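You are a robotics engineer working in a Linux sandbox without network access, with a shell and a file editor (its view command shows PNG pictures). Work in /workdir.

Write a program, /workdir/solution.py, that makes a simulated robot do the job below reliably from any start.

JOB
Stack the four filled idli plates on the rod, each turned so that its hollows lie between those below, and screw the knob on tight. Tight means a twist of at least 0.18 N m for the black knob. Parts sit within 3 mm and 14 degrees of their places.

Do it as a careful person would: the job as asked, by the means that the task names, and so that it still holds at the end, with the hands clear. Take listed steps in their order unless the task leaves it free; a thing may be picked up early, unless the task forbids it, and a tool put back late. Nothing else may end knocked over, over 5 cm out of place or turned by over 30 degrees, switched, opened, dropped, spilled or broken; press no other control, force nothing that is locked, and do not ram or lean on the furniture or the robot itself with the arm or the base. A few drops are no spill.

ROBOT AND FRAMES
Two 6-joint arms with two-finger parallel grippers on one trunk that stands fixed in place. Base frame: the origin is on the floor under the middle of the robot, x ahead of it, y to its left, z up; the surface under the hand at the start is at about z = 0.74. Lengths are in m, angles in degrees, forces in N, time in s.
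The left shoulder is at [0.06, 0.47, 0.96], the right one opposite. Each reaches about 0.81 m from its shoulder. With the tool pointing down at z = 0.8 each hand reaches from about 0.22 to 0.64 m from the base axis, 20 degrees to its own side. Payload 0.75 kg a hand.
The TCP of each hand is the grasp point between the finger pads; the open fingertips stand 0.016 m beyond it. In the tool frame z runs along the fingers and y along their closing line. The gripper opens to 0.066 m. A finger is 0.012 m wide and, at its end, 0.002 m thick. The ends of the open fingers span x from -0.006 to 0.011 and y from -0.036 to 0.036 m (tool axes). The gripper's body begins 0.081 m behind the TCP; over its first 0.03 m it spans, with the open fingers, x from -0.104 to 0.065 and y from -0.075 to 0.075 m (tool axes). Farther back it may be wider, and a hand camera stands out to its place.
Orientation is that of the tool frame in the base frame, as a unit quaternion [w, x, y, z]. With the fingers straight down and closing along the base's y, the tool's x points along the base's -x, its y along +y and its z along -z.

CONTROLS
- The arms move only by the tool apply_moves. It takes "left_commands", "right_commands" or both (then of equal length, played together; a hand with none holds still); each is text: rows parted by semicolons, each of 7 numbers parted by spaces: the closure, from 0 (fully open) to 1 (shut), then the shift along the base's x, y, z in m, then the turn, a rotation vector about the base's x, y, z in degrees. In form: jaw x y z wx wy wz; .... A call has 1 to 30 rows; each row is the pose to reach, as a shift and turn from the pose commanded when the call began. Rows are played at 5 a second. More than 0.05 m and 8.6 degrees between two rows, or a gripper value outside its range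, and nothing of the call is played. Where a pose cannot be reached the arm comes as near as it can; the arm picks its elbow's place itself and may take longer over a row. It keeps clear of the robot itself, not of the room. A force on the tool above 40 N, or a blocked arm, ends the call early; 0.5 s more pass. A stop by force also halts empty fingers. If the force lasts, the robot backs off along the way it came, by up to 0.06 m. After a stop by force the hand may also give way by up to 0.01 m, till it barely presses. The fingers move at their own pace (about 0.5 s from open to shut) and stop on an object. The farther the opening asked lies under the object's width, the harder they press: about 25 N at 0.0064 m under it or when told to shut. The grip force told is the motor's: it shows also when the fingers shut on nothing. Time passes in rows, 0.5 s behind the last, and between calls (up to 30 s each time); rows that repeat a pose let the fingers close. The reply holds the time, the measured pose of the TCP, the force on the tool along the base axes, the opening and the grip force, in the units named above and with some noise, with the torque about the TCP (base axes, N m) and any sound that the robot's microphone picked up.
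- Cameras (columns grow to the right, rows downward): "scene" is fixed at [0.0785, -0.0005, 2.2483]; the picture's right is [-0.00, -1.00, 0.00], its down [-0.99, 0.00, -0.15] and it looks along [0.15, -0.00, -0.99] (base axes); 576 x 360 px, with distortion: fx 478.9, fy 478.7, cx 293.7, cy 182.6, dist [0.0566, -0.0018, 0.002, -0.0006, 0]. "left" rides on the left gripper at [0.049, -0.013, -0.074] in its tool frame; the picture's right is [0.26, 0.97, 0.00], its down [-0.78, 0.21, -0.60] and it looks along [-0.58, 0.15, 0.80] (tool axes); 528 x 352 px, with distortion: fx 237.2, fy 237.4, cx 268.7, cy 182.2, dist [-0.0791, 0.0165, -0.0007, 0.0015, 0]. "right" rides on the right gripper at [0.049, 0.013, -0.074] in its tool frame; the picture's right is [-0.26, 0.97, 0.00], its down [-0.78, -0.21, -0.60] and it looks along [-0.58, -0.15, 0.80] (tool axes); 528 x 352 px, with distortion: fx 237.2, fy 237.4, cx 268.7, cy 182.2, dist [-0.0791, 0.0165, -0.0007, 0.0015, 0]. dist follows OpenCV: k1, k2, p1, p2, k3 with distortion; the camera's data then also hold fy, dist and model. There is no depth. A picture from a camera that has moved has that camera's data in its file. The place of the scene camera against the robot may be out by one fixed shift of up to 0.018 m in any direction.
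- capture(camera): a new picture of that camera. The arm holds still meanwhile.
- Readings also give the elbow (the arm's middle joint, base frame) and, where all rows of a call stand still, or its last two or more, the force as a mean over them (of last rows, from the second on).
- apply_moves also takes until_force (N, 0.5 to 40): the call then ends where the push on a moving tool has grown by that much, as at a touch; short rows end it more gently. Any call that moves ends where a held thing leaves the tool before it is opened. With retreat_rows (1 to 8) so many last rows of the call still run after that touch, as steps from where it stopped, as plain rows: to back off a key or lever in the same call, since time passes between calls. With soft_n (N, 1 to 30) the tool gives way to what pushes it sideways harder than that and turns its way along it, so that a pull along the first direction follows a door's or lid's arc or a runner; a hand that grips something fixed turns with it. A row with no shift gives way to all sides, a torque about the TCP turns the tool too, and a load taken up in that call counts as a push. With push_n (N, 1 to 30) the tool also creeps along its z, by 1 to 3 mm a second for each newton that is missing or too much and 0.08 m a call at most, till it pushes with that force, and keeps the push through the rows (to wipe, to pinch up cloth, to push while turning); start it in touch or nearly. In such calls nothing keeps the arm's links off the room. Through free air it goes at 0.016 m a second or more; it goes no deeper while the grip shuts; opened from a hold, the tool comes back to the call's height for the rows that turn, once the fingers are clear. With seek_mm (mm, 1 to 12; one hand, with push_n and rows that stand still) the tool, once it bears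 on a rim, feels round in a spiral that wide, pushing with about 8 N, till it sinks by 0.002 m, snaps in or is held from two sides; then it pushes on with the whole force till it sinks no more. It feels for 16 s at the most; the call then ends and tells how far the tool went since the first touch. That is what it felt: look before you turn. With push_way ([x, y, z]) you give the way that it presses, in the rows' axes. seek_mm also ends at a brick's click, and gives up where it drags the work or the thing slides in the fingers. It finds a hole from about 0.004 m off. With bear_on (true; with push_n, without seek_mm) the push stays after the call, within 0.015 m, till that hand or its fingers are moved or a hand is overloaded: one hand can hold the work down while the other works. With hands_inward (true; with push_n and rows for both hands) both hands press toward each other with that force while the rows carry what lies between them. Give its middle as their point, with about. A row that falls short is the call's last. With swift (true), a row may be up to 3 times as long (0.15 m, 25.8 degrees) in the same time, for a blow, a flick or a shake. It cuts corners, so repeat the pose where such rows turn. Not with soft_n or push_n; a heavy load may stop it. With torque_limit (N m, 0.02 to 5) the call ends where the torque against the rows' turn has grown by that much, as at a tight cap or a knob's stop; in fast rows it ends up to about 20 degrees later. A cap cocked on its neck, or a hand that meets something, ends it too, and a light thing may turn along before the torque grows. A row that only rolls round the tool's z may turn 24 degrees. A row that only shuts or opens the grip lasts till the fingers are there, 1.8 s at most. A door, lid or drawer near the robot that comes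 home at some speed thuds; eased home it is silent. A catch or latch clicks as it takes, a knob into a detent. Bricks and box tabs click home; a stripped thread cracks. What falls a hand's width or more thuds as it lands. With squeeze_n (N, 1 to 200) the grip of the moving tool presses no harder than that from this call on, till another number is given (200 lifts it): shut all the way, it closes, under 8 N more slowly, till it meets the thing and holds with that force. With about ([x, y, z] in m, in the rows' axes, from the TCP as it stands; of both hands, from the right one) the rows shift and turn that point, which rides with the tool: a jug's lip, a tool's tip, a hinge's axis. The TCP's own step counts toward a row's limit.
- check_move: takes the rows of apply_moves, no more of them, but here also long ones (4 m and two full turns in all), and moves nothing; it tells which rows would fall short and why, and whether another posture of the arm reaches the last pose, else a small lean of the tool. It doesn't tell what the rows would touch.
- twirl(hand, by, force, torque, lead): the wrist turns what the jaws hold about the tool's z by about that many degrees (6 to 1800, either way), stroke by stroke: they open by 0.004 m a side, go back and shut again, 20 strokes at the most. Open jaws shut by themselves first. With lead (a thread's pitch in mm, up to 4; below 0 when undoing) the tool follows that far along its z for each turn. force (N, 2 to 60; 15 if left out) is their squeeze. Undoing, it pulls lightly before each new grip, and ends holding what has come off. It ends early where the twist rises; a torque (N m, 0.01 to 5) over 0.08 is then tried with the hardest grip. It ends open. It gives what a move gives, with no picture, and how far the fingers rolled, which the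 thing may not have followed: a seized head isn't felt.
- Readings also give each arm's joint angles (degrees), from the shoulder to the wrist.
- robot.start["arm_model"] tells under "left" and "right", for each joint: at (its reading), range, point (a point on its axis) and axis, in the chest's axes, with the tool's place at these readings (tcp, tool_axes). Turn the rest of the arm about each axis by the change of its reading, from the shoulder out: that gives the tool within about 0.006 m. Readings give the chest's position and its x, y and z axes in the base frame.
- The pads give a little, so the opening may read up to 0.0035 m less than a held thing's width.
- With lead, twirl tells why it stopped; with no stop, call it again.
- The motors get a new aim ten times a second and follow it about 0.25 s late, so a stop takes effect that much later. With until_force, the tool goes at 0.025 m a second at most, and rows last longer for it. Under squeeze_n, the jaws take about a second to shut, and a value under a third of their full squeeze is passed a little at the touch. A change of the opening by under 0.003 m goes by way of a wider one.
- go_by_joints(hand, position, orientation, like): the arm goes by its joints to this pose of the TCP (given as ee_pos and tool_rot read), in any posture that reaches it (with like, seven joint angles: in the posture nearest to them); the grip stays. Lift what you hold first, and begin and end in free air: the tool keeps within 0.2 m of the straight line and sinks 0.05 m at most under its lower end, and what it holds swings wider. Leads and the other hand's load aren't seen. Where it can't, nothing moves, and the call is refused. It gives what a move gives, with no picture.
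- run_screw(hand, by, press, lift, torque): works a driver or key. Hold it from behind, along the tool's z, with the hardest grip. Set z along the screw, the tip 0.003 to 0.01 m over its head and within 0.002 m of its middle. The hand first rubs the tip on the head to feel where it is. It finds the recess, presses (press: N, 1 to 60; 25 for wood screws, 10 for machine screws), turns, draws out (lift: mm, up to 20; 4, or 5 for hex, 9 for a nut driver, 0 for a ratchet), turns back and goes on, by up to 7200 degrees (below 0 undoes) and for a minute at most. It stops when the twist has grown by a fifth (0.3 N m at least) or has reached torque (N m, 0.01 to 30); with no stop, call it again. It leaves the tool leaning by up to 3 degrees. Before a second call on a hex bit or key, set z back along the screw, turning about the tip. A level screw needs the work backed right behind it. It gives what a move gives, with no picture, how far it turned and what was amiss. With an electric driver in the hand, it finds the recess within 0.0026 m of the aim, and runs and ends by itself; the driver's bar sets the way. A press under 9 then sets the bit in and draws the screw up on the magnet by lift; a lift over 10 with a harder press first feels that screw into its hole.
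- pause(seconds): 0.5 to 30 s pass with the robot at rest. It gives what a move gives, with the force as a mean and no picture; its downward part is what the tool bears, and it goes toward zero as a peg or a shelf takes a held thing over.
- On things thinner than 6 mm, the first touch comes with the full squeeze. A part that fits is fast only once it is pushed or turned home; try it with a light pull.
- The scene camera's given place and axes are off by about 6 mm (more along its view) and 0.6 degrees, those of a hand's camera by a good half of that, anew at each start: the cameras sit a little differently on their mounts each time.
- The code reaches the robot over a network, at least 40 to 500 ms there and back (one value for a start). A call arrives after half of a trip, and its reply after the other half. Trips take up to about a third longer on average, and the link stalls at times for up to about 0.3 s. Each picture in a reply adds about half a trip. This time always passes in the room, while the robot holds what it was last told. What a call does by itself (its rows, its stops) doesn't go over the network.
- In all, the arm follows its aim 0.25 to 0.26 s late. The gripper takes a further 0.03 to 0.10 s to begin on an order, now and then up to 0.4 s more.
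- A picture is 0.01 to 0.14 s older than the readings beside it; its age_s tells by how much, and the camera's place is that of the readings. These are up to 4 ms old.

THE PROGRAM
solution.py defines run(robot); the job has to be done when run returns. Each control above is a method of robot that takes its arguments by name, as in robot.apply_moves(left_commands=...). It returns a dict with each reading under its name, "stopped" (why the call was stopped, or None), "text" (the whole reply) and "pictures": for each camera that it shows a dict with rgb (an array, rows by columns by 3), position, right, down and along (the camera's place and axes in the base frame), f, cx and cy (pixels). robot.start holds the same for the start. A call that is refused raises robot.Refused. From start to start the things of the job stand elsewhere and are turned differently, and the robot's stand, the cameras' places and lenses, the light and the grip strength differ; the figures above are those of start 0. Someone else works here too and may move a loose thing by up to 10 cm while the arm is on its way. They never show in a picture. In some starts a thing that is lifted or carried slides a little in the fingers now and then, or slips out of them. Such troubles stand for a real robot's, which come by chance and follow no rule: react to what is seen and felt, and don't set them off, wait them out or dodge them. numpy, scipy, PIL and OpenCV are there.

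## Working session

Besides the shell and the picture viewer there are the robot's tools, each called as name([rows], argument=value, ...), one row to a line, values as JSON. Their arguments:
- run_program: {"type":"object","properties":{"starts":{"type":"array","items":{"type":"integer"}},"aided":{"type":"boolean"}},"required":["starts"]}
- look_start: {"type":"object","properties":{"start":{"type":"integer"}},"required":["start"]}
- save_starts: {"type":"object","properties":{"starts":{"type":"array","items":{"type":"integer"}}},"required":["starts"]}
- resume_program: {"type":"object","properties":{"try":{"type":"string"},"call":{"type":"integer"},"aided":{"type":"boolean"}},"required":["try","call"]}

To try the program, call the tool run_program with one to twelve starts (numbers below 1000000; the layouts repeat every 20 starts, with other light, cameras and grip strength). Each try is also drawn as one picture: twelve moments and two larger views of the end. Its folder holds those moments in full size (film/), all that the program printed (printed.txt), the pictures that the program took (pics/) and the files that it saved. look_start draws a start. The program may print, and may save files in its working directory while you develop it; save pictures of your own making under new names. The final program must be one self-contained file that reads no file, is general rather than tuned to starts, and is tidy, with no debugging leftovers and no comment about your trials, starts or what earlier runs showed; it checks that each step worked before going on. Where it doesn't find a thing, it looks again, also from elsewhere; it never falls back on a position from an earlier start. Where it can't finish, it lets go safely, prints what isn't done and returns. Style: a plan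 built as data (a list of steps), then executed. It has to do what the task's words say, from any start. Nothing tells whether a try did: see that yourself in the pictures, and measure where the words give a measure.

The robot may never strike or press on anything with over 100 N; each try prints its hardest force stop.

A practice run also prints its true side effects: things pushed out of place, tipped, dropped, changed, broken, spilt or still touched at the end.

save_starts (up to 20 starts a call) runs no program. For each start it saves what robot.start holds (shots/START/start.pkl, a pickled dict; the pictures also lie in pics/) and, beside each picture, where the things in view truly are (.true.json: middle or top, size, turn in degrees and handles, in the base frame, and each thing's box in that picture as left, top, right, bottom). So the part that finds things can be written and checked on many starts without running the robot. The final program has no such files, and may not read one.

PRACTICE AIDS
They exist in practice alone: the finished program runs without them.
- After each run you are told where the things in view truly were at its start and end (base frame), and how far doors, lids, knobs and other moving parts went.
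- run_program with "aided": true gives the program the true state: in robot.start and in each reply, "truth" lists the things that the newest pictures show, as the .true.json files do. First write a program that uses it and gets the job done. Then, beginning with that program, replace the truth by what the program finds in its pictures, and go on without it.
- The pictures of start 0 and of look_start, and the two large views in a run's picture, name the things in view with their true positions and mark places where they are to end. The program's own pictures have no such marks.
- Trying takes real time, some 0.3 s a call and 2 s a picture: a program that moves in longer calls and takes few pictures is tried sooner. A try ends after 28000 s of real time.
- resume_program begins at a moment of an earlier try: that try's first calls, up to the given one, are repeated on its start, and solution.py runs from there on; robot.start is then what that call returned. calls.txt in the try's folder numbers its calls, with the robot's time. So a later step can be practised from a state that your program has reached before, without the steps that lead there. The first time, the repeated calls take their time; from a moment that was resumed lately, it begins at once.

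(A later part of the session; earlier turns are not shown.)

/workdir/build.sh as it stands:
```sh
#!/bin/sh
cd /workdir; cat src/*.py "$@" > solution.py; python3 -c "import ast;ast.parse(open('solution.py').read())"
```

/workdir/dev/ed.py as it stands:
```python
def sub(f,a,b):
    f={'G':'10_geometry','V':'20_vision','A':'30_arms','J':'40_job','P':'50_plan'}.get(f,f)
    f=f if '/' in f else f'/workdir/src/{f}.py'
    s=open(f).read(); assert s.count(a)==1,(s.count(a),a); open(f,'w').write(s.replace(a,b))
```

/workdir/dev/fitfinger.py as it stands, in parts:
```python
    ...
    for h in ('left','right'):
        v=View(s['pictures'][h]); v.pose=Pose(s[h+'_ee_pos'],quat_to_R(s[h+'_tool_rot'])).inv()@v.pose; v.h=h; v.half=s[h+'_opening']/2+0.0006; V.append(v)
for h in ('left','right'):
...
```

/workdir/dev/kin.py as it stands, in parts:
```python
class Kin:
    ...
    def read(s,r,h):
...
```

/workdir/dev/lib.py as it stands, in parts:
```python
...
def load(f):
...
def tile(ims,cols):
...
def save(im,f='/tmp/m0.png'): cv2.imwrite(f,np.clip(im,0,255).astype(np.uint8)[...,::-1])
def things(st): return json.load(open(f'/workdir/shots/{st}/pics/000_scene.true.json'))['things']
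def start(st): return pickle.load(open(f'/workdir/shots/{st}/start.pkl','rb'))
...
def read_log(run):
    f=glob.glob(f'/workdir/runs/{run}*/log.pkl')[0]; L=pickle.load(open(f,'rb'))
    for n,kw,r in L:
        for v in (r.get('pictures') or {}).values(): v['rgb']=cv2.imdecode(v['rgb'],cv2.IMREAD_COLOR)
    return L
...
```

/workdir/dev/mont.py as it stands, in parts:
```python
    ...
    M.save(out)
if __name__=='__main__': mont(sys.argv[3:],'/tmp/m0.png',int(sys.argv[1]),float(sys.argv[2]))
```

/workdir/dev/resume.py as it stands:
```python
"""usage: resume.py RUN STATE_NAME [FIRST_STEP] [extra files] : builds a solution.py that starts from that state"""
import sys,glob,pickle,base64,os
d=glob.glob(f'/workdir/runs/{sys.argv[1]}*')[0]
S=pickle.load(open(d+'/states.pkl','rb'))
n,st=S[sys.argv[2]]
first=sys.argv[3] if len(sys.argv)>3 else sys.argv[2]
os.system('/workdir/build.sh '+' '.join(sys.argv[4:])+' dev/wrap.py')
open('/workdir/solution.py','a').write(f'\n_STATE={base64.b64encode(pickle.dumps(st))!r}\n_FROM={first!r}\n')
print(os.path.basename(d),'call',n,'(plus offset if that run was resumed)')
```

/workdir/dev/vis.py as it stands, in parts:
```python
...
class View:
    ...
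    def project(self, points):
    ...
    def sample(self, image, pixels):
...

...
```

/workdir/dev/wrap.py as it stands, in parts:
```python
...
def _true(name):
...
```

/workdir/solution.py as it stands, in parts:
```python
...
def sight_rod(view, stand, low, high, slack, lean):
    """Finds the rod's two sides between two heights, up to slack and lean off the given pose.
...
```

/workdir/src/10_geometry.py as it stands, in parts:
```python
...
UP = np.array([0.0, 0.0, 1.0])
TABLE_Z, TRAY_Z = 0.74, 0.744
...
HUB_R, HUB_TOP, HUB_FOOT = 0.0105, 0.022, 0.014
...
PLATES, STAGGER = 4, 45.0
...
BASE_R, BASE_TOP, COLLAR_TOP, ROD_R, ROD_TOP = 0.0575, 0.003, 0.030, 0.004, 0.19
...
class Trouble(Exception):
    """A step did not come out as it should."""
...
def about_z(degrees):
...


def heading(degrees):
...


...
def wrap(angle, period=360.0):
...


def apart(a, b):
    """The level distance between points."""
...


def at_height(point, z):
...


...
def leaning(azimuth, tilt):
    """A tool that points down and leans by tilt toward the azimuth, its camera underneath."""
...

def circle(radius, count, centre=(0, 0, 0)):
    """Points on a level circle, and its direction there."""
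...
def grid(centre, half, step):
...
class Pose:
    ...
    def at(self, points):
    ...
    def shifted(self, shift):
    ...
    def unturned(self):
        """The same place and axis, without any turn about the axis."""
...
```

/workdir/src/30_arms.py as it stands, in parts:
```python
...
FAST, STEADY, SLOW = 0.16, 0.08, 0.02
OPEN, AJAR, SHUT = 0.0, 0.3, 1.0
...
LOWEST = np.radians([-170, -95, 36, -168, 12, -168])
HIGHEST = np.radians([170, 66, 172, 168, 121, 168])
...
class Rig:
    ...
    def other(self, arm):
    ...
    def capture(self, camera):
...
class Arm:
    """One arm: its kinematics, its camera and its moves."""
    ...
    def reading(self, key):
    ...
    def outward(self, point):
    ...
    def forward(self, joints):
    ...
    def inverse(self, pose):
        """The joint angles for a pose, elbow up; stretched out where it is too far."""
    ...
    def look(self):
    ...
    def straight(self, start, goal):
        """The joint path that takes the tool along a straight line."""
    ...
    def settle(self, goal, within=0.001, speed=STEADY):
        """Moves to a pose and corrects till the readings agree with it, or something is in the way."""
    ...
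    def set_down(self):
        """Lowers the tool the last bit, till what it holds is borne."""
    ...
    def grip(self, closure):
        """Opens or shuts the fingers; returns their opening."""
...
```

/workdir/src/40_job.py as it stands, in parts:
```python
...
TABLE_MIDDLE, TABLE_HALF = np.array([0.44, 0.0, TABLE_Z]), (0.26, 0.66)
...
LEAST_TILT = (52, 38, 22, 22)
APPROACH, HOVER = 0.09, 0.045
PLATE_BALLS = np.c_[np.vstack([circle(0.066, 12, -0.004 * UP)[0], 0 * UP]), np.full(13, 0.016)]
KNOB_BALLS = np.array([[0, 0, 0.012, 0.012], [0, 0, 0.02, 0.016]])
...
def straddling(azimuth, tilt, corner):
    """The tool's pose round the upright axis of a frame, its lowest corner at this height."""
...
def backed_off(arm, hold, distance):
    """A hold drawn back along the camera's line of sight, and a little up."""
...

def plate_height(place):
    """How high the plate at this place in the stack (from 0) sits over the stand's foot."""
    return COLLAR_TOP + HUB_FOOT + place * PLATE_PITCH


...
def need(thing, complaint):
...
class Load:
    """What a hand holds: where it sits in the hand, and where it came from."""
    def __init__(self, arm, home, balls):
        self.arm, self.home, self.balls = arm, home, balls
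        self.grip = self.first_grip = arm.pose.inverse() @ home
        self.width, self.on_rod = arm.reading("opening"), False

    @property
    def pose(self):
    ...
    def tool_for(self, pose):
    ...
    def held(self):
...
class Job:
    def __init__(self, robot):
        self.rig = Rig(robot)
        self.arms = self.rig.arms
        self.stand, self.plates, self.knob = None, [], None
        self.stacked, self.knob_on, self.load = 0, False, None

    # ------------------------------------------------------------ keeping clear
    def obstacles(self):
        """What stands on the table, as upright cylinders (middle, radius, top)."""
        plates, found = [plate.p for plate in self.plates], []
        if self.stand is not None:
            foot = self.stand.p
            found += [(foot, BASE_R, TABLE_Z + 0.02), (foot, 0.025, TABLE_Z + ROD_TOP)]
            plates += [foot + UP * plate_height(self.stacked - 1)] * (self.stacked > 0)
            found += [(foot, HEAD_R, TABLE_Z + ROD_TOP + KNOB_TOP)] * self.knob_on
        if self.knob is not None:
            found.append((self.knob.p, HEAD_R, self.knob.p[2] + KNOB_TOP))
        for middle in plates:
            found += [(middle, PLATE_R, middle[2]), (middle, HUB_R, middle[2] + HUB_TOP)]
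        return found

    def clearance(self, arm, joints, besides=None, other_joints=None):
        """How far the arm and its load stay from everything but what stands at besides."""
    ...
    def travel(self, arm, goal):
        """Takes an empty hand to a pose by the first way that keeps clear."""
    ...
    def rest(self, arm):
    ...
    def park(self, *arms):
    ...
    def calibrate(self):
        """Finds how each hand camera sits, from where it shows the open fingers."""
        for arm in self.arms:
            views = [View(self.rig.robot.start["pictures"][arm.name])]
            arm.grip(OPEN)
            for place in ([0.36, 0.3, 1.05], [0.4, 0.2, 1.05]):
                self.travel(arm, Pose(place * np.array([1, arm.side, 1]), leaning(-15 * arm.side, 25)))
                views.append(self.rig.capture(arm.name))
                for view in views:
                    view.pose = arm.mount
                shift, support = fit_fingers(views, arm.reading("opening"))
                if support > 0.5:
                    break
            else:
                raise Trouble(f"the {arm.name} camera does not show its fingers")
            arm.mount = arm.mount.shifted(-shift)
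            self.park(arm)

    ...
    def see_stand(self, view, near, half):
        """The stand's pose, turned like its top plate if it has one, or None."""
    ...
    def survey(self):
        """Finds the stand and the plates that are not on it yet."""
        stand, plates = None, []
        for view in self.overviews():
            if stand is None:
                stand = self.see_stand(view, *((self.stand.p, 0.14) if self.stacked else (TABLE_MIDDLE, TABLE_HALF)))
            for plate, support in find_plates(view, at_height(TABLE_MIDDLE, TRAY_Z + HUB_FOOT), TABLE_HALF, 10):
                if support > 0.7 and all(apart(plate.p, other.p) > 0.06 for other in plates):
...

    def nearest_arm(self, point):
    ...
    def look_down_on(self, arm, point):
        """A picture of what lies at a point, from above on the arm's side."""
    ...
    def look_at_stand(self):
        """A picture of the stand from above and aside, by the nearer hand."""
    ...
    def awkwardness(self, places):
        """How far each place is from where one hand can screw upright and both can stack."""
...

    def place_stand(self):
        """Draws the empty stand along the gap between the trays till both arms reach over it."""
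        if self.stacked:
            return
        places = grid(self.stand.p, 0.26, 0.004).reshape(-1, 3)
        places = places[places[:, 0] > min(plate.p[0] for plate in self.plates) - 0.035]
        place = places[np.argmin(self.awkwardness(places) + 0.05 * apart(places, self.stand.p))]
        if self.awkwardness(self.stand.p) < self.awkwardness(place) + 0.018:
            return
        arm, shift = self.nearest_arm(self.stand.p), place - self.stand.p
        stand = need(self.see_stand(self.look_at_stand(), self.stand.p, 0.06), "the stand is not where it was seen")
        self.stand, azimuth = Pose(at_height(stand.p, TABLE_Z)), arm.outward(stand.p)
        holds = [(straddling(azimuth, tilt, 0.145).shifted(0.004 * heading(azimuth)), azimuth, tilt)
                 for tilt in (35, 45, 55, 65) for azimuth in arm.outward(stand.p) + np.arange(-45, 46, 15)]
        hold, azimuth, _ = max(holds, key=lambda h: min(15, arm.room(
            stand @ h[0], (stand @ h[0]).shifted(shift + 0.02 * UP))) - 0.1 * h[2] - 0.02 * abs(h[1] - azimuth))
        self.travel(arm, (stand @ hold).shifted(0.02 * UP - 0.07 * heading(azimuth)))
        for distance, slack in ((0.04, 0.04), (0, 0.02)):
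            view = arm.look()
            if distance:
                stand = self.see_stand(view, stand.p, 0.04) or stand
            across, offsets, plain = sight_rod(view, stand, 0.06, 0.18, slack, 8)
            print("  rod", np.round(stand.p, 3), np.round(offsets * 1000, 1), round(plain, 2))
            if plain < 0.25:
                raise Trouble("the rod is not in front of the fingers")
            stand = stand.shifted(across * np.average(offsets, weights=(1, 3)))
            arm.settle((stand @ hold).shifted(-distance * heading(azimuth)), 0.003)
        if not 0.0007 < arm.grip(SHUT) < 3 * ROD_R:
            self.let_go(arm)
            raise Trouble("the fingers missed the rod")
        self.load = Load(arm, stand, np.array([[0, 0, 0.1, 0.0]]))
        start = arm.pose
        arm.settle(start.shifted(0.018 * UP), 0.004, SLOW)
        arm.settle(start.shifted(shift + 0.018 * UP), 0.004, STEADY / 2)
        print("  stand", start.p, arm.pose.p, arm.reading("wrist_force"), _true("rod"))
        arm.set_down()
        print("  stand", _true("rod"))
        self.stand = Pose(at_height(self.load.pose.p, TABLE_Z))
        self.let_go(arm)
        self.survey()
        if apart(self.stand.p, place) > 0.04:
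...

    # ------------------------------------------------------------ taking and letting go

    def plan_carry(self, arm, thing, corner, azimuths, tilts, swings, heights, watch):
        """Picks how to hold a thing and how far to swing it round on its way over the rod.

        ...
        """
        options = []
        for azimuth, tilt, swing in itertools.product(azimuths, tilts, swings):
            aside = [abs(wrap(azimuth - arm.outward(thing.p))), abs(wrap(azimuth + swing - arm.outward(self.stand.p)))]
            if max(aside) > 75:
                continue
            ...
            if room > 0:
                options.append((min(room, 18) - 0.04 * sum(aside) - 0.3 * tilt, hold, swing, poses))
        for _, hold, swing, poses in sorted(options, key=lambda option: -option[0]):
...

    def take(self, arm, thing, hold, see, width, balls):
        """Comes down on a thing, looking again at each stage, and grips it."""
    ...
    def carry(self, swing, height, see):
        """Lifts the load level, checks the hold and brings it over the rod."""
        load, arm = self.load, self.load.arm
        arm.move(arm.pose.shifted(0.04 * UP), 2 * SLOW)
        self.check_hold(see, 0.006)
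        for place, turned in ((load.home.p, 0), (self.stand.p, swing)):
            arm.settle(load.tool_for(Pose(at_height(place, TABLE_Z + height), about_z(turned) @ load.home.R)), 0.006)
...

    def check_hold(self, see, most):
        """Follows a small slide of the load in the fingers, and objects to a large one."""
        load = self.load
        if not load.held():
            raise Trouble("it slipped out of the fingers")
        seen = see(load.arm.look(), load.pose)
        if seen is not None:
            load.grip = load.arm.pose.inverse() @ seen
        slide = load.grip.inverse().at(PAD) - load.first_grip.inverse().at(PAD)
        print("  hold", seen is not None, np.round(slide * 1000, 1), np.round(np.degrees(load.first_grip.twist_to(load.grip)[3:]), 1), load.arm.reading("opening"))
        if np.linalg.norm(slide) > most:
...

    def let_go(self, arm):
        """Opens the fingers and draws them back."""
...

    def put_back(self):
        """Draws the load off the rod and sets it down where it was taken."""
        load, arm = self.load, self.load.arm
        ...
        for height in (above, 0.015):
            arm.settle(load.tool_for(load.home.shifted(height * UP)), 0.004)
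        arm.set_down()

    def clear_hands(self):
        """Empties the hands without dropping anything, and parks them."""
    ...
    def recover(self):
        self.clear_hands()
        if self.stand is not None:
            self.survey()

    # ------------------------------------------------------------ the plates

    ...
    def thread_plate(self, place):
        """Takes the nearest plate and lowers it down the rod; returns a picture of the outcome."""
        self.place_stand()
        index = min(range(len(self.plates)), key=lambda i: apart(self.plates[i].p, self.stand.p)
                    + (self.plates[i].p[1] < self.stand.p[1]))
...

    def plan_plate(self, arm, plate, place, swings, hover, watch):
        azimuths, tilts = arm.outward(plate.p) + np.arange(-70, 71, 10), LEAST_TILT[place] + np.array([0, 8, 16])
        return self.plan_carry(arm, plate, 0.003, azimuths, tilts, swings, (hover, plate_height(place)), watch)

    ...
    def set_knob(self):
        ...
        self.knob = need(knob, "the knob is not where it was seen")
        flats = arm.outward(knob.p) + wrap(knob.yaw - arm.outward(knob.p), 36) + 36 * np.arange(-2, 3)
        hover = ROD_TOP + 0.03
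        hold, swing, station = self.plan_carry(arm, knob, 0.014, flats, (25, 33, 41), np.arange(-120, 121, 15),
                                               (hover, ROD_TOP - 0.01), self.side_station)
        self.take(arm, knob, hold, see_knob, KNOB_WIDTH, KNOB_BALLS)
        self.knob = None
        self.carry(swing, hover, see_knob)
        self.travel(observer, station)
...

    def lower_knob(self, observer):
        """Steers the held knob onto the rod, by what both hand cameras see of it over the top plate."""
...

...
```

```bash
cd /workdir; ls shots; cat > dev/plan.py <<'EOF'
"""offline test of the planning alone, with a perfect kinematic robot and noisy places"""
exec(open('/workdir/dev/lib.py').read())
import collections
_print=print
def print(*a): pass
class Fake:
    class Refused(Exception): pass
    def __init__(s,st): s.start=st
def put(arm,pose):
    r=dict(arm.rig.readings); x,y,z,w=Rotation.from_matrix(pose.R).as_quat()
    r[arm.name+'_ee_pos']=pose.p; r[arm.name+'_tool_rot']=[w,x,y,z]; arm.rig.readings=r
def follow(arm,path,speed): put(arm,arm.forward(path[-1]))
Arm.follow=follow; Arm.look=lambda a: None
def trial(n,rng,sig,move):
    job=Job(Fake(start(n))); T=things(n); out=[]
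    def noise(k=1): return np.r_[rng.normal(0,sig*k,2),0]
    def jump(): return heading(rng.uniform(0,360))*rng.uniform(0.05,0.1)
    job.plates=[Pose(at_height(t['centre'],TRAY_Z+HUB_FOOT)+noise(),about_z(t['yaw'])) for t in T if 'plate' in t['name']]
    job.stand=Pose(at_height([t for t in T if 'rod' in t['name']][0]['centre'],TABLE_Z)+noise())
    k=[t for t in T if 'knob' in t['name']][0]
    job.park(*job.arms)
    places = grid(job.stand.p, 0.26, 0.004).reshape(-1, 3)
    places = places[places[:, 0] > min(plate.p[0] for plate in job.plates) - 0.035]
    place = places[np.argmin(job.awkwardness(places) + 0.05 * apart(places, job.stand.p))]
    if job.awkwardness(job.stand.p) >= job.awkwardness(place) + 0.018: job.stand=Pose(place+noise(0.5))
    foot=job.stand.p
    def tr(what,f):
        try: return f()
        except Trouble as e: out.append((what,str(e)))
    for pl in range(4):
        job.stand=Pose(foot+noise(),about_z(rng.uniform(0,90)))
        if move=='stand' and pl>0 : job.stand=job.stand.shifted(heading(rng.choice([0,180])+rng.uniform(-30,30))*rng.uniform(0.05,0.1))
        i=min(range(len(job.plates)), key=lambda i: apart(job.plates[i].p, job.stand.p)+(job.plates[i].p[1] < job.stand.p[1]))
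        if move=='plate': job.plates[i]=job.plates[i].shifted(jump()*[1,0.3,1])
        plate=job.plates[i]; arm=job.nearest_arm(plate.p)
        def f():
            job.park(job.rig.other(arm)); job.look_down_on(arm,plate.p)
            sw=np.arange(-120,121,15) if not pl else wrap(job.stand.yaw+STAGGER-plate.yaw,90)+np.array([-90,0,90])
            hold,swing,st=job.plan_plate(arm,plate,pl,sw,ROD_TOP+HUB_FOOT+HOVER,job.station_pair)
            job.travel(arm,plate.unturned()@backed_off(arm,hold,APPROACH))
        tr(f'plate{pl} {plate.p.round(2)} {job.stand.p.round(2)}',f)
        del job.plates[i]; job.stacked+=1
        for a in job.arms: put(a,job.rest(a))
    job.stand=Pose(foot+noise())
    if move=='stand': job.stand=job.stand.shifted(heading(rng.choice([0,180])+rng.uniform(-30,30))*rng.uniform(0.05,0.1))
    knob=job.knob=Pose(at_height(k['centre'],TRAY_Z+rng.normal(0,sig/2))+noise()+(jump() if move=='knob' else 0),about_z(k['yaw']))
    arm=job.nearest_arm(knob.p)
    def f():
        job.look_down_on(arm,knob.p)
        hold,swing,st=job.plan_knob(arm,knob)
        job.travel(arm,knob.unturned()@backed_off(arm,hold,APPROACH))
    tr(f'knob {knob.p.round(2)} {job.stand.p.round(2)}',f)
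    job.knob=None; job.knob_on=True
    for a in job.arms: put(a,job.rest(a))
    tr(f'look {job.stand.p.round(2)}',job.look_at_stand)
    arm=job.nearest_arm(job.stand.p); az=arm.outward(job.stand.p)
    room=arm.room(*[Pose(job.stand.at(UP*(ROD_TOP+h)),leaning(az,0)) for h in (0.085,0.01)])
    if room<0: out.append((f'screw {job.stand.p.round(2)}',f'room {room:.0f}'))
    return out
if __name__=='__main__':
    move=sys.argv[1]; rng=np.random.default_rng(1); bad=0; N=int(sys.argv[2])
    for n in range(20):
        for _ in range(N):
            o=trial(n,rng,0.015,move); bad+=bool(o)
            for x in o: _print(n,*x)
    _print(move,bad,'of',20*N)
EOF
cat > /tmp/e3.py <<'EOF'
exec(open('/workdir/dev/ed.py').read())
sub('J','''        flats = arm.outward(knob.p) + wrap(knob.yaw - arm.outward(knob.p), 36) + 36 * np.arange(-2, 3)
        hover = ROD_TOP + 0.03
        hold, swing, station = self.plan_carry(arm, knob, 0.014, flats, (25, 33, 41), np.arange(-120, 121, 15),
                                               (hover, ROD_TOP - 0.01), self.side_station)
''','''        hold, swing, station = self.plan_knob(arm, knob)
''')
sub('J','''        self.carry(swing, hover, see_knob)''','''        self.carry(swing, KNOB_HOVER, see_knob)''')
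sub('J','''    def lower_knob(self, observer):''','''    def plan_knob(self, arm, knob):
        flats = arm.outward(knob.p) + wrap(knob.yaw - arm.outward(knob.p), 36) + 36 * np.arange(-2, 3)
        return self.plan_carry(arm, knob, 0.014, flats, (25, 33, 41), np.arange(-120, 121, 15),
                               (KNOB_HOVER, ROD_TOP - 0.01), self.side_station)

    def lower_knob(self, observer):''')
sub('J','''APPROACH, HOVER = 0.09, 0.045
''','''APPROACH, HOVER, KNOB_HOVER = 0.09, 0.045, ROD_TOP + 0.03
''')
EOF
python3 /tmp/e3.py; (time python3 dev/plan.py none 3) 2>&1 | tail -40
```

```text
0
1
10
11
12
13
14
15
16
17
18
19
2
3
4
5
6
7
8
9
2 screw [0.39 0.05 0.74] room -2
3 screw [0.41 0.05 0.74] room -18
4 screw [0.38 0.04 0.74] room -2
5 screw [ 0.38 -0.03  0.74] room -7
7 plate2 [ 0.39 -0.14  0.76] [0.42 0.12 0.74] the right arm finds no way to carry it to the rod
7 knob [ 0.36 -0.22  0.73] [0.38 0.07 0.74] the right arm finds no way to carry it to the rod
11 knob [ 0.35 -0.34  0.73] [0.31 0.06 0.74] the right arm finds no way to carry it to the rod
11 knob [ 0.37 -0.36  0.73] [0.31 0.02 0.74] the right arm finds no way to carry it to the rod
12 screw [0.38 0.04 0.74] room -2
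13 plate2 [ 0.38 -0.01  0.76] [0.28 0.17 0.74] the right arm finds no way to carry it to the rod
14 knob [ 0.27 -0.37  0.74] [ 0.39 -0.07  0.74] the right arm finds no way to carry it to the rod
14 knob [ 0.27 -0.34  0.74] [ 0.39 -0.07  0.74] the right arm finds no way to carry it to the rod
15 knob [ 0.34 -0.29  0.73] [0.4  0.08 0.74] the right arm finds no way to carry it to the rod
none 13 of 60

real	1m47.655s
user	1m46.052s
sys	0m0.667s
```

```bash
cd /workdir; cat > /tmp/t14.py <<'EOF'
import sys; sys.argv=['x']; __name__='m'
exec(open('/workdir/dev/plan.py').read())
def why(job,arm,thing,corner,azimuths,tilts,swings,heights,watch):
    self=job; c=collections.Counter(); best=-99; bestroom=-99
    for azimuth, tilt, swing in itertools.product(azimuths, tilts, swings):
        aside = [abs(wrap(azimuth - arm.outward(thing.p))), abs(wrap(azimuth + swing - arm.outward(self.stand.p)))]
        if max(aside) > 75: c['aside']+=1; continue
        hold = straddling(azimuth, tilt, corner)
        poses = [thing.unturned() @ backed_off(arm, hold, APPROACH), thing.unturned() @ hold, hold.shifted(at_height(thing.p, TABLE_Z + heights[0]))]
        poses += [Pose(self.stand.p + UP * height, about_z(swing)) @ hold for height in heights]
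        if arm.room(*poses)<=0:
            k=int(np.argmin([arm.room(p) for p in poses])); j=arm.inverse(poses[k]); m=np.r_[j-LOWEST,HIGHEST-j]; c[f'room p{k} j{m.argmin()}']+=1; bestroom=max(bestroom,arm.room(*poses)); continue
        legs = [arm.straight(a, b) for a, b in zip(poses, poses[1:])]; path = np.vstack(legs)
        if arm.room(*map(arm.forward, path)) < 0 or np.abs(np.diff(path, axis=0)).max() > np.radians(30): c['path']+=1; continue
        g=min(self.clearance(arm, joints, thing.p) for joints in np.vstack(legs[:2]))
        if g < 0.008: c['clear']+=1; best=max(best,g); continue
        c['watch']+=1
    _print('    ',dict(c),round(best,4),round(bestroom))
pc=Job.plan_carry
def pc2(*a):
    try: return pc(*a)
    except Trouble: why(*a); raise
Job.plan_carry=pc2
rng=np.random.default_rng(1)
for n in range(16):
    for _ in range(3):
        for x in trial(n,rng,0.015,'none'): _print(n,*x)
EOF
python3 /tmp/t14.py
```

```text
2 screw [0.39 0.05 0.74] room -2
3 screw [0.41 0.05 0.74] room -18
4 screw [0.38 0.04 0.74] room -2
5 screw [ 0.38 -0.03  0.74] room -7
     {'aside': 57, 'room p3 j2': 77, 'room p1 j5': 1} -99 -10
7 plate2 [ 0.39 -0.14  0.76] [0.42 0.12 0.74] the right arm finds no way to carry it to the rod
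     {'aside': 138, 'room p3 j2': 46, 'clear': 53, 'room p1 j4': 5, 'path': 6, 'room p1 j11': 7} 0.003 0
7 knob [ 0.36 -0.22  0.73] [0.38 0.07 0.74] the right arm finds no way to carry it to the rod
     {'aside': 141, 'room p3 j2': 11, 'clear': 65, 'room p1 j4': 8, 'room p1 j11': 20, 'room p1 j5': 10} 0.0078 -1
11 knob [ 0.35 -0.34  0.73] [0.31 0.06 0.74] the right arm finds no way to carry it to the rod
     {'aside': 141, 'clear': 74, 'room p1 j4': 10, 'room p1 j11': 20, 'room p1 j5': 10} 0.0004 -1
11 knob [ 0.37 -0.36  0.73] [0.31 0.02 0.74] the right arm finds no way to carry it to the rod
12 screw [0.38 0.04 0.74] room -2
     {'aside': 60, 'room p3 j2': 75} -99 -4
13 plate2 [ 0.38 -0.01  0.76] [0.28 0.17 0.74] the right arm finds no way to carry it to the rod
     {'aside': 141, 'clear': 46, 'room p1 j11': 28, 'path': 20, 'room p1 j5': 20} 0.0047 -4
14 knob [ 0.27 -0.37  0.74] [ 0.39 -0.07  0.74] the right arm finds no way to carry it to the rod
     {'aside': 141, 'clear': 64, 'room p1 j11': 20, 'room p1 j5': 20, 'path': 10} 0.0043 -3
14 knob [ 0.27 -0.34  0.74] [ 0.39 -0.07  0.74] the right arm finds no way to carry it to the rod
     {'aside': 141, 'room p3 j2': 70, 'clear': 31, 'room p1 j11': 7, 'room p1 j5': 6} 0.0069 0
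15 knob [ 0.34 -0.29  0.73] [0.4  0.08 0.74] the right arm finds no way to carry it to the rod
```

```bash
cd /workdir; cat > /tmp/e4.py <<'EOF'
exec(open('/workdir/dev/ed.py').read())
s=open('/workdir/src/40_job.py').read()
a=s.index('    def place_stand(self):'); b=s.index('    # ------------------------------------------------------------ taking and letting go')
new='''    def place_stand(self):
        """Draws the stand along the gap between the trays till both arms reach over it."""
        if not self.stacked:
            places = grid(self.stand.p, 0.26, 0.004).reshape(-1, 3)
            places = places[places[:, 0] > min(plate.p[0] for plate in self.plates) - 0.035]
            self.berth = places[np.argmin(self.awkwardness(places) + 0.05 * apart(places, self.stand.p))]
        if self.awkwardness(self.stand.p) < self.awkwardness(self.berth) + (0.035 if self.stacked else 0.018):
            return
        arm, before = self.nearest_arm(self.stand.p), self.stand.p
        stand = need(self.see_stand(self.look_at_stand(), before, 0.06), "the stand is not where it was seen")
        self.stand = Pose(at_height(stand.p, TABLE_Z), about_z(stand.yaw))
        (self.slide_stack if self.stacked else self.lift_stand)(arm, stand, self.berth - before)
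        self.let_go(arm)
        self.survey()
        if apart(self.stand.p, self.berth) > 0.04:
            raise Trouble("the stand did not end up where it was put")

    def side_hold(self, arm, thing, corner, tilts, shift):
        """The hold round a thing's axis that leaves the arm most room to shift it, and its azimuth."""
        def merit(option):
            tool = thing.unturned() @ straddling(*option, corner)
            return (min(15, arm.room(tool, tool.shifted(shift + 0.02 * UP)))
                    - 0.1 * option[1] - 0.02 * abs(option[0] - arm.outward(thing.p)))

        azimuth, tilt = max(itertools.product(arm.outward(thing.p) + np.arange(-45, 46, 15), tilts), key=merit)
        return straddling(azimuth, tilt, corner), azimuth

    def lift_stand(self, arm, stand, shift):
        """Takes the empty stand by its rod and sets it down that much farther on."""
        hold, azimuth = self.side_hold(arm, stand, 0.145, (35, 45, 55, 65), shift)
        self.travel(arm, (stand @ hold).shifted(0.02 * UP - 0.066 * heading(azimuth)))
        stand = self.see_stand(arm.look(), stand.p, 0.04) or stand
        for distance, slack in ((0.036, 0.04), (-0.004, 0.02)):
            across, offsets, plain = sight_rod(arm.look(), stand, 0.06, 0.18, slack, 8)
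            print("  rod", np.round(stand.p, 3), np.round(offsets * 1000, 1), round(plain, 2))
            if plain < 0.25:
                raise Trouble("the rod is not in front of the fingers")
            stand = stand.shifted(across * np.average(offsets, weights=(1, 3)))
            arm.settle((stand @ hold).shifted(-distance * heading(azimuth)), 0.003)
        if not 0.0007 < arm.grip(SHUT) < 3 * ROD_R:
            raise Trouble("the fingers missed the rod")
        self.load = Load(arm, stand, np.array([[0, 0, 0.1, 0.0]]))
        start = arm.pose
        arm.settle(start.shifted(0.018 * UP), 0.004, SLOW)
        arm.settle(start.shifted(shift + 0.018 * UP), 0.004, STEADY / 2)
        print("  stand", start.p, arm.pose.p, arm.reading("wrist_force"), _true("rod"))
        arm.set_down()
        print("  stand", _true("rod"))
        self.stand = Pose(at_height(self.load.pose.p, TABLE_Z))

    def slide_stack(self, arm, stand, shift):
        """Takes the top plate by its hub and slides the stand along the table with it."""
        top = stand @ Pose(UP * plate_height(self.stacked - 1))
        hold, _ = self.side_hold(arm, top, 0.003, (52, 60, 68), shift)
        self.take(arm, top, hold, see_plate, 2 * HUB_R, PLATE_BALLS)
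        start = arm.pose
        for way in (0.003 * UP, shift + 0.003 * UP, shift):
            arm.settle(start.shifted(way), 0.003, SLOW)
            print("  slide", arm.pose.p, arm.reading("wrist_force"), _true("rod"))
        self.stand = Pose(at_height(self.load.pose.p, TABLE_Z), self.stand.R)

'''
open('/workdir/src/40_job.py','w').write(s[:a]+new+s[b:])
sub('J','''        self.stand, self.plates, self.knob = None, [], None
''','''        self.stand, self.berth, self.plates, self.knob = None, None, [], None
''')
sub('J','''        if self.stand is not None:
            self.survey()
''','''        if self.stand is not None:
            self.survey()
            self.place_stand()
''')
sub('J','''        self.place_stand()
        index = min(''','''        index = min(''')
sub('J','''        options = []
        for azimuth, tilt, swing in itertools.product(azimuths, tilts, swings):''','''        options = []
        # The table is no higher than the thing's foot, wherever this arm reads that.
        thing = thing.shifted(max(TRAY_Z + lowest - thing.p[2], 0) * UP)
        for azimuth, tilt, swing in itertools.product(azimuths, tilts, swings):''') if False else None
sub('J','''- 0.3 * tilt, hold, swing, poses))''','''- 0.3 * abs(tilt - tilts[0]), hold, swing, poses))''')
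sub('J','''        azimuths, tilts = arm.outward(plate.p) + np.arange(-70, 71, 10), LEAST_TILT[place] + np.array([0, 8, 16])
        return self.plan_carry(arm, plate, 0.003,''','''        azimuths, tilts = arm.outward(plate.p) + np.arange(-70, 71, 10), np.arange(LEAST_TILT[place], 71, 8)
        return self.plan_carry(arm, no_lower(plate, TRAY_Z + HUB_FOOT), 0.003,''')
sub('J','''        return self.plan_carry(arm, knob, 0.014, flats, (25, 33, 41), np.arange(-120, 121, 15),
                               (KNOB_HOVER, ROD_TOP - 0.01), self.side_station)''','''        return self.plan_carry(arm, no_lower(knob, TRAY_Z), 0.014, flats, (25, 33, 17, 41, 9), np.arange(-120, 121, 15),
                               (KNOB_HOVER, ROD_TOP - 0.01), self.side_station)''')
sub('J','''def plate_height(place):''','''def no_lower(pose, z):
    """A thing's pose for planning: a sagging arm may read it lower than it can lie."""
    return pose.shifted(max(z - pose.p[2], 0) * UP)


def plate_height(place):''')
EOF
python3 /tmp/e4.py; sed -i 's/for n in range(16):/for n in range(20):/; s/0.015,.none./0.015,MOVE/; s/^import sys; /import sys; MOVE=sys.argv[1]; /' /tmp/t14.py; (python3 /tmp/t14.py none > /tmp/o1 &  python3 /tmp/t14.py knob > /tmp/o2; wait); cat /tmp/o1; echo; grep -v screw /tmp/o2
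```

```text
2 screw [0.39 0.05 0.74] room -2
3 screw [0.41 0.05 0.74] room -18
4 screw [0.38 0.04 0.74] room -2
5 screw [ 0.38 -0.03  0.74] room -7
12 screw [0.38 0.04 0.74] room -2

     {'aside': 235, 'room p3 j2': 115, 'clear': 42, 'room p1 j11': 14, 'room p1 j5': 15, 'room p1 j4': 4} -0.0165 0
4 knob [ 0.23 -0.31  0.75] [0.36 0.07 0.74] the right arm finds no way to carry it to the rod
     {'aside': 230, 'room p3 j2': 160, 'clear': 25, 'room p1 j11': 10} 0.0043 -2
13 knob [ 0.22 -0.19  0.75] [0.33 0.13 0.74] the right arm finds no way to carry it to the rod
     {'aside': 235, 'room p3 j2': 107, 'clear': 44, 'room p1 j11': 17, 'room p1 j4': 6, 'room p1 j5': 16} -0.0065 -1
15 knob [ 0.25 -0.29  0.74] [0.35 0.07 0.74] the right arm finds no way to carry it to the rod
```

```bash
cd /workdir; cat > /tmp/e5.py <<'EOF'
exec(open('/workdir/dev/ed.py').read())
sub('J','''        load = self.load
        if load:
            if load.held() and apart(load.home.p, self.stand.p) > 0.03:
                self.put_back()
            elif load.on_rod and load.balls is PLATE_BALLS and apart(load.home.p, self.stand.p) > 0.03:
                self.stacked += 1
        for arm''','''        load = self.load
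        if load and load.held():
            if load.carried:
                self.bring_back()
            load.arm.set_down()
        elif load and load.carried and load.balls is PLATE_BALLS:
            self.fallen = apart(load.pose.p, self.stand.p) < 0.05
        for arm''')
sub('J','''    def put_back(self):
        """Draws the load off the rod and sets it down where it was taken."""''','''    def bring_back(self):
        """Draws the load off the rod and brings it to just over where it was taken."""''')
sub('J','''            arm.settle(load.tool_for(load.home.shifted(height * UP)), 0.004)
        arm.set_down()
''','''            arm.settle(load.tool_for(load.home.shifted(height * UP)), 0.004)
''')
sub('J','''        self.width, self.on_rod = arm.reading("opening"), False
''','''        self.width, self.carried, self.on_rod = arm.reading("opening"), False, False
''')
sub('J','''        load, arm = self.load, self.load.arm
        arm.move(arm.pose.shifted(0.04 * UP), 2 * SLOW)
''','''        load, arm = self.load, self.load.arm
        load.carried = True
        arm.move(arm.pose.shifted(0.04 * UP), 2 * SLOW)
''')
sub('J','''        self.stacked, self.knob_on, self.load = 0, False, None
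''','''        self.stacked, self.fallen, self.knob_on, self.load = 0, False, False, None
''')
sub('J','''        self.clear_hands()
        if self.stand is not None:
            self.survey()
            self.place_stand()
''','''        """Clears the hands and finds out anew where things are."""
        self.clear_hands()
        if self.stand is None:
            return
        fallen, self.fallen = self.fallen, False
        try:
            self.survey()
        except Trouble:
            if not fallen:
                raise
            # A plate that slipped over the rod and lies nowhere on the table has gone down the rod.
            self.stacked += 1
            self.survey()
        self.place_stand()
''')
sub('J','''*((self.stand.p, 0.14) if self.stacked else (TABLE_MIDDLE, TABLE_HALF)))''','''*((self.stand.p, 0.16) if self.stand else (TABLE_MIDDLE, TABLE_HALF)))''')
EOF
python3 /tmp/e5.py
cat > dev/drop.py <<'EOF'

_DROP=(@@)
def _lower_knob(self, observer):
    load,arm=self.load,self.load.arm
    dx,dy,dz=_DROP
    arm.settle(arm.pose.shifted(np.array([dx,dy,dz])),0.003)
    self.rig.capture('scene'); _print('before',_true('knob'),_true('rod'))
    arm.closure=0.45
    arm.move(arm.pose.shifted(np.array([0,0.02,0.0])))
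    self.load=None; arm.closure=OPEN
    self.park(*self.arms)
    self.rig.capture('scene'); _print('after',_true('knob'))
    Job.lower_knob=_real_lower
    raise Trouble('dropped on purpose')
_real_lower=Job.lower_knob
Job.lower_knob=_lower_knob
EOF
cat > dev/droptest.sh <<'EOF'
#!/bin/sh
# droptest.sh RUN dx,dy,dz [attempts]
cd /workdir; sed "s/@@/$2/" dev/drop.py > /tmp/drop.py; echo "ATTEMPTS=${3:-1}" >> /tmp/drop.py
python3 dev/resume.py $1 "set the knob on the rod" "set the knob on the rod" /tmp/drop.py
EOF
chmod +x dev/droptest.sh; dev/droptest.sh 021_start9 0,-0.22,0
```

```text
021_start9 call 296 (plus offset if that run was resumed)
```

resume_program(try="021_start9", call=296, aided=true)

```text
start 9: the program ran to its end; ended at 583 s after 28 calls; force stops 0; side effects: none; picture: runs/022_start9/film.png
truly, at the start (base frame, m): idli stand rod middle [0.469, -0.026, 0.835], turned -118.0 degrees; idli plate middle [0.372, 0.417, 0.762], turned 99.0 degrees; idli plate middle [0.368, 0.217, 0.762], turned 121.0 degrees; idli plate middle [0.443, -0.244, 0.762], turned 139.0 degrees; idli plate middle [0.394, -0.438, 0.762], turned 97.0 degrees; black knob middle [0.349, -0.324, 0.76], turned 76.0 degrees; long brown tray middle [0.418, -0.341, 0.746], turned -104.0 degrees; long green tray middle [0.37, 0.317, 0.746], turned -91.0 degrees
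truly, at the end (base frame, m): idli stand rod middle [0.343, -0.067, 0.835], turned -117.0 degrees; idli plate middle [0.343, -0.067, 0.824], turned 61.0 degrees; idli plate middle [0.343, -0.067, 0.788], turned -165.0 degrees; idli plate middle [0.342, -0.067, 0.86], turned 105.0 degrees; idli plate middle [0.342, -0.067, 0.896], turned 58.0 degrees; black knob middle [0.425, -0.354, 0.759], turned 45.0 degrees; long green tray middle [0.37, 0.317, 0.746], turned -91.0 degrees; long brown tray middle [0.419, -0.341, 0.746], turned -104.0 degrees
before [([0.347, -0.283, 0.973], 45.0, 4)] [([0.343, -0.067, 0.835], -117.0, 0)]
after [([0.425, -0.354, 0.759], 45.0, 74)]
[28] Could not set the knob on the rod: dropped on purpose.
[28] Not done: set the knob on the rod; screw the knob tight; look the work over.
```

View /workdir/runs/022_start9/film.png

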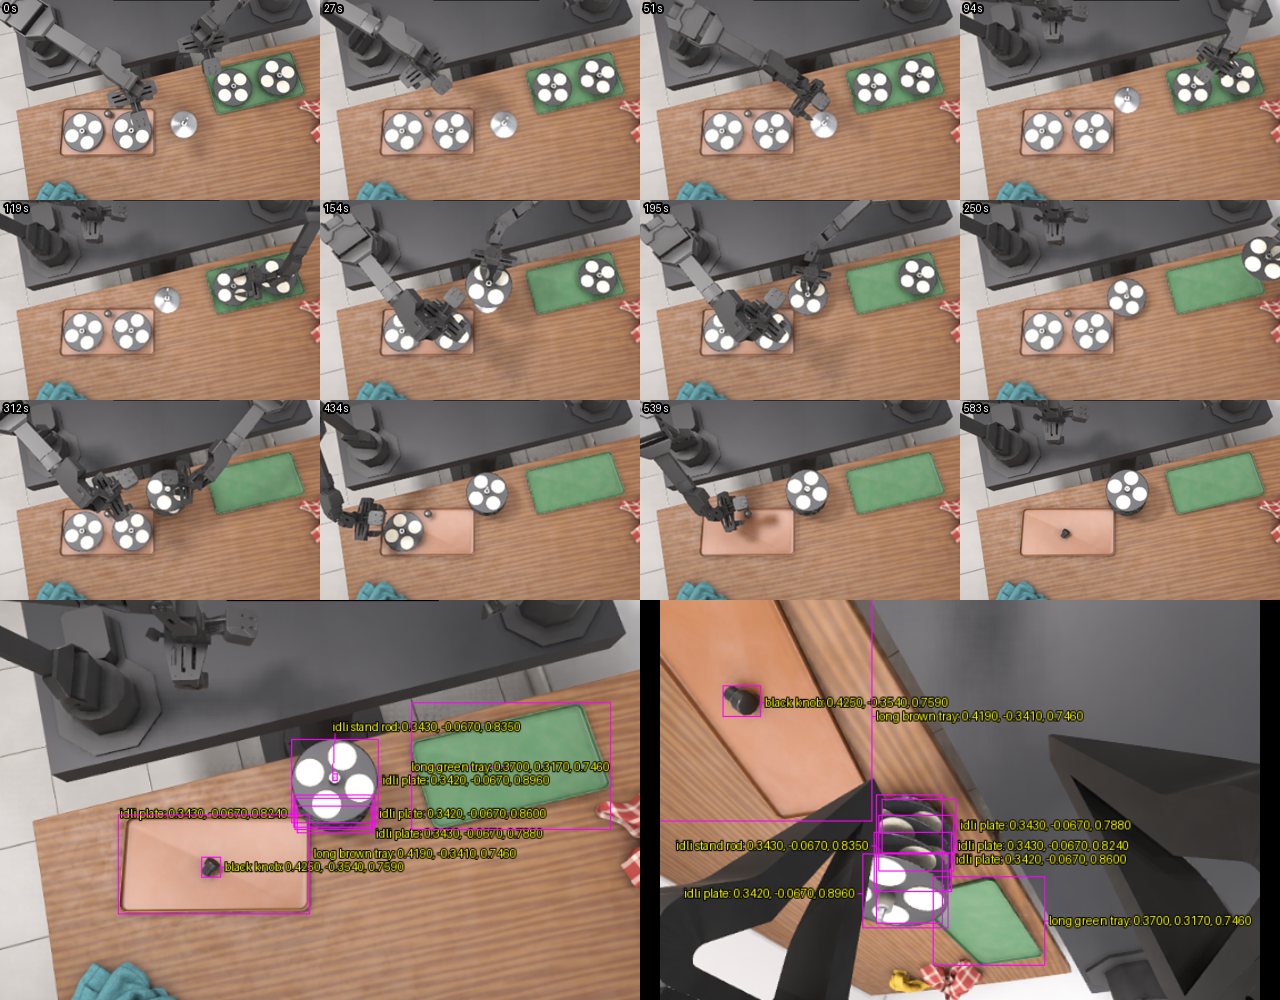

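```bash
cd /workdir; cat > /tmp/t15.py <<'EOF'
import sys; sys.argv=['x']; __name__='m'
exec(open('/workdir/dev/plan.py').read())
ims=[]
for n in range(20):
    st=start(n); v=View(st['pictures']['scene']); T=things(n); job=Job(Fake(st))
    job.plates=[Pose(at_height(t['centre'],TRAY_Z+HUB_FOOT)) for t in T if 'plate' in t['name']]
    job.stand=Pose(at_height([t for t in T if 'rod' in t['name']][0]['centre'],TABLE_Z))
    P=grid(job.stand.p,0.26,0.004).reshape(-1,3); cost=job.awkwardness(P)+0.05*apart(P,job.stand.p)
    a=P[np.argmin(cost+9*(P[:,0]<min(p.p[0] for p in job.plates)-0.035))]
    ps=np.array(sorted([p.p for p in job.plates],key=lambda p:p[1]))
    line=np.interp(P[:,1],ps[[1,2],1],ps[[1,2],0])
    b=P[np.argmin(cost+9*(P[:,0]<line-0.04))]
    g=grid(np.array([0.38,0.03,TABLE_Z]),(0.2,0.3),0.002); im=sample(v.rgb,v.project(g)).astype(np.uint8).copy()
    for p,c in ((a,(255,0,0)),(b,(0,0,255))):
        cv2.circle(im,(int((p[1]+0.27)/0.002),int((p[0]-0.18)/0.002)),29,c,1)
    cv2.putText(im,str(n),(5,15),0,0.5,(255,255,0),1); ims.append(im)
    _print(n,a[:2],job.awkwardness(a).round(3),np.sort([apart(a,x.shoulder) for x in job.arms]).round(3),b[:2],job.awkwardness(b).round(3),np.sort([apart(b,x.shoulder) for x in job.arms]).round(3))
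save(tile(ims,5))
EOF
python3 /tmp/t15.py
```

```text
0 [0.34 0.05] 0.0 [0.51 0.59] [0.34 0.05] 0.0 [0.51 0.59]
1 [0.38 0.07] 0.0 [0.51 0.63] [0.38 0.07] 0.0 [0.51 0.63]
2 [0.38 0.07] 0.0 [0.51 0.62] [0.38 0.07] 0.0 [0.51 0.62]
3 [0.4  0.06] 0.026 [0.53 0.63] [0.43 0.08] 0.067 [0.54 0.67]
4 [0.37 0.07] 0.0 [0.51 0.62] [0.37 0.07] 0.0 [0.51 0.62]
5 [ 0.34 -0.05] 0.0 [0.51 0.59] [ 0.34 -0.05] 0.0 [0.51 0.59]
6 [0.36 0.08] 0.0 [0.49 0.63] [0.37 0.08] 0.002 [0.49 0.63]
7 [0.38 0.07] 0.0 [0.51 0.63] [0.38 0.07] 0.0 [0.51 0.63]
8 [ 0.37 -0.05] 0.01 [0.52 0.61] [ 0.41 -0.05] 0.035 [0.55 0.63]
9 [ 0.36 -0.06] 0.0 [0.51 0.61] [ 0.38 -0.06] 0.007 [0.52 0.62]
10 [0.37 0.06] 0.0 [0.51 0.61] [0.38 0.06] 0.008 [0.52 0.62]
11 [ 0.34 -0.04] 0.0 [0.51 0.59] [ 0.39 -0.04] 0.029 [0.54 0.61]
12 [0.38 0.07] 0.002 [0.51 0.63] [0.39 0.07] 0.014 [0.52 0.64]
13 [0.29 0.14] 0.022 [0.41 0.65] [0.31 0.14] 0.029 [0.42 0.66]
14 [ 0.38 -0.07] 0.0 [0.51 0.63] [ 0.38 -0.07] 0.0 [0.51 0.63]
15 [0.38 0.07] 0.0 [0.51 0.62] [0.38 0.07] 0.0 [0.51 0.62]
16 [0.38 0.07] 0.0 [0.51 0.63] [0.38 0.07] 0.0 [0.51 0.63]
17 [0.34 0.05] 0.0 [0.51 0.59] [0.35 0.05] 0.001 [0.51 0.59]
18 [0.38 0.07] 0.0 [0.51 0.63] [0.38 0.07] 0.0 [0.51 0.63]
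19 [0.36 0.08] 0.0 [0.49 0.63] [0.39 0.08] 0.014 [0.51 0.64]
```

View /tmp/m0.png

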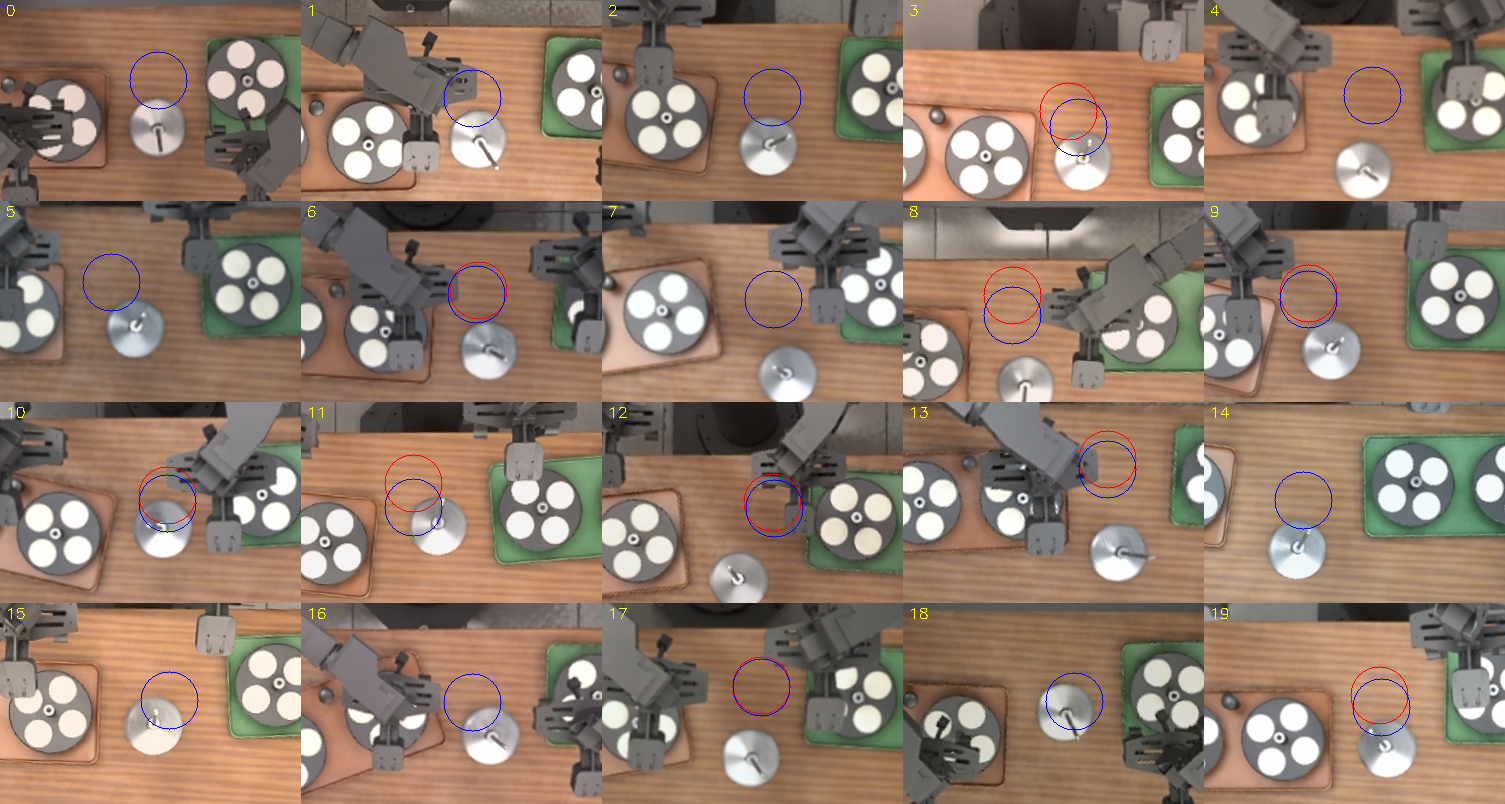

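```bash
cd /workdir; cat > /tmp/t16.py <<'EOF'
exec(open('/workdir/dev/lib.py').read())
for d in sorted(glob.glob('/workdir/runs/01[89]_*')+glob.glob('/workdir/runs/02[01]*')):
    L=pickle.load(open(d+'/log.pkl','rb'))
    for i,(n,kw,r) in enumerate(L):
        if r.get('stopped') and 'left the tool' in r['stopped']:
            a='left' if 'left hand' in r['stopped'] else 'right'
            j=i-1
            while a+'_opening' not in L[j][2] or L[j][2][a+'_opening']<0.05: j-=1
            print(os.path.basename(d),i,'gripped at',L[j][2][a+'_ee_pos'],'lost at',r[a+'_ee_pos'],'dt',round(r['t']-L[j][2]['t'],1),r[a+'_opening'],r['text'][-160:].replace('\n',' | '))
EOF
python3 /tmp/t16.py
```

```text
018_start0 190 gripped at [0.4005, -0.1395, 0.7759] lost at [0.4015, -0.1364, 0.8147] dt 4.8 0.0 ], [0.0, 0.0, 1.0]] | stops so far: 1, the hardest at 40 N | stopped in row 7 (right hand): the held thing left the tool; the commanded pose is now the measured one
018_start0 268 gripped at [0.3972, -0.3399, 0.7771] lost at [0.4013, -0.338, 0.9443] dt 8.4 0.0 , [0.0, 0.0, 1.0]] | stops so far: 1, the hardest at 40 N | stopped in row 12 (right hand): the held thing left the tool; the commanded pose is now the measured one
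019_start10 232 gripped at [0.457, -0.1392, 0.7836] lost at [0.4574, -0.1379, 0.8195] dt 5.2 0.0 xes: [[1.0, 0.0, 0.0], [0.0, 1.0, 0.0], [0.0, 0.0, 1.0]] | stopped in row 7 (right hand): the held thing left the tool; the commanded pose is now the measured one
019_start6 330 gripped at [0.4163, -0.2895, 0.7826] lost at [0.4052, -0.2493, 1.0283] dt 25.8 0.0001 .0, 0.0], [0.0, 1.0, 0.0], [0.0, 0.0, 1.0]] | heard: thud | stopped in row 13 (right hand): the held thing left the tool; the commanded pose is now the measured one
021_start14 26 gripped at [0.4725, -0.0782, 0.9028] lost at [0.4122, -0.0681, 0.9356] dt 8.3 0.0 es: [[1.0, 0.0, 0.0], [0.0, 1.0, 0.0], [0.0, 0.0, 1.0]] | stopped in row 12 (right hand): the held thing left the tool; the commanded pose is now the measured one
```

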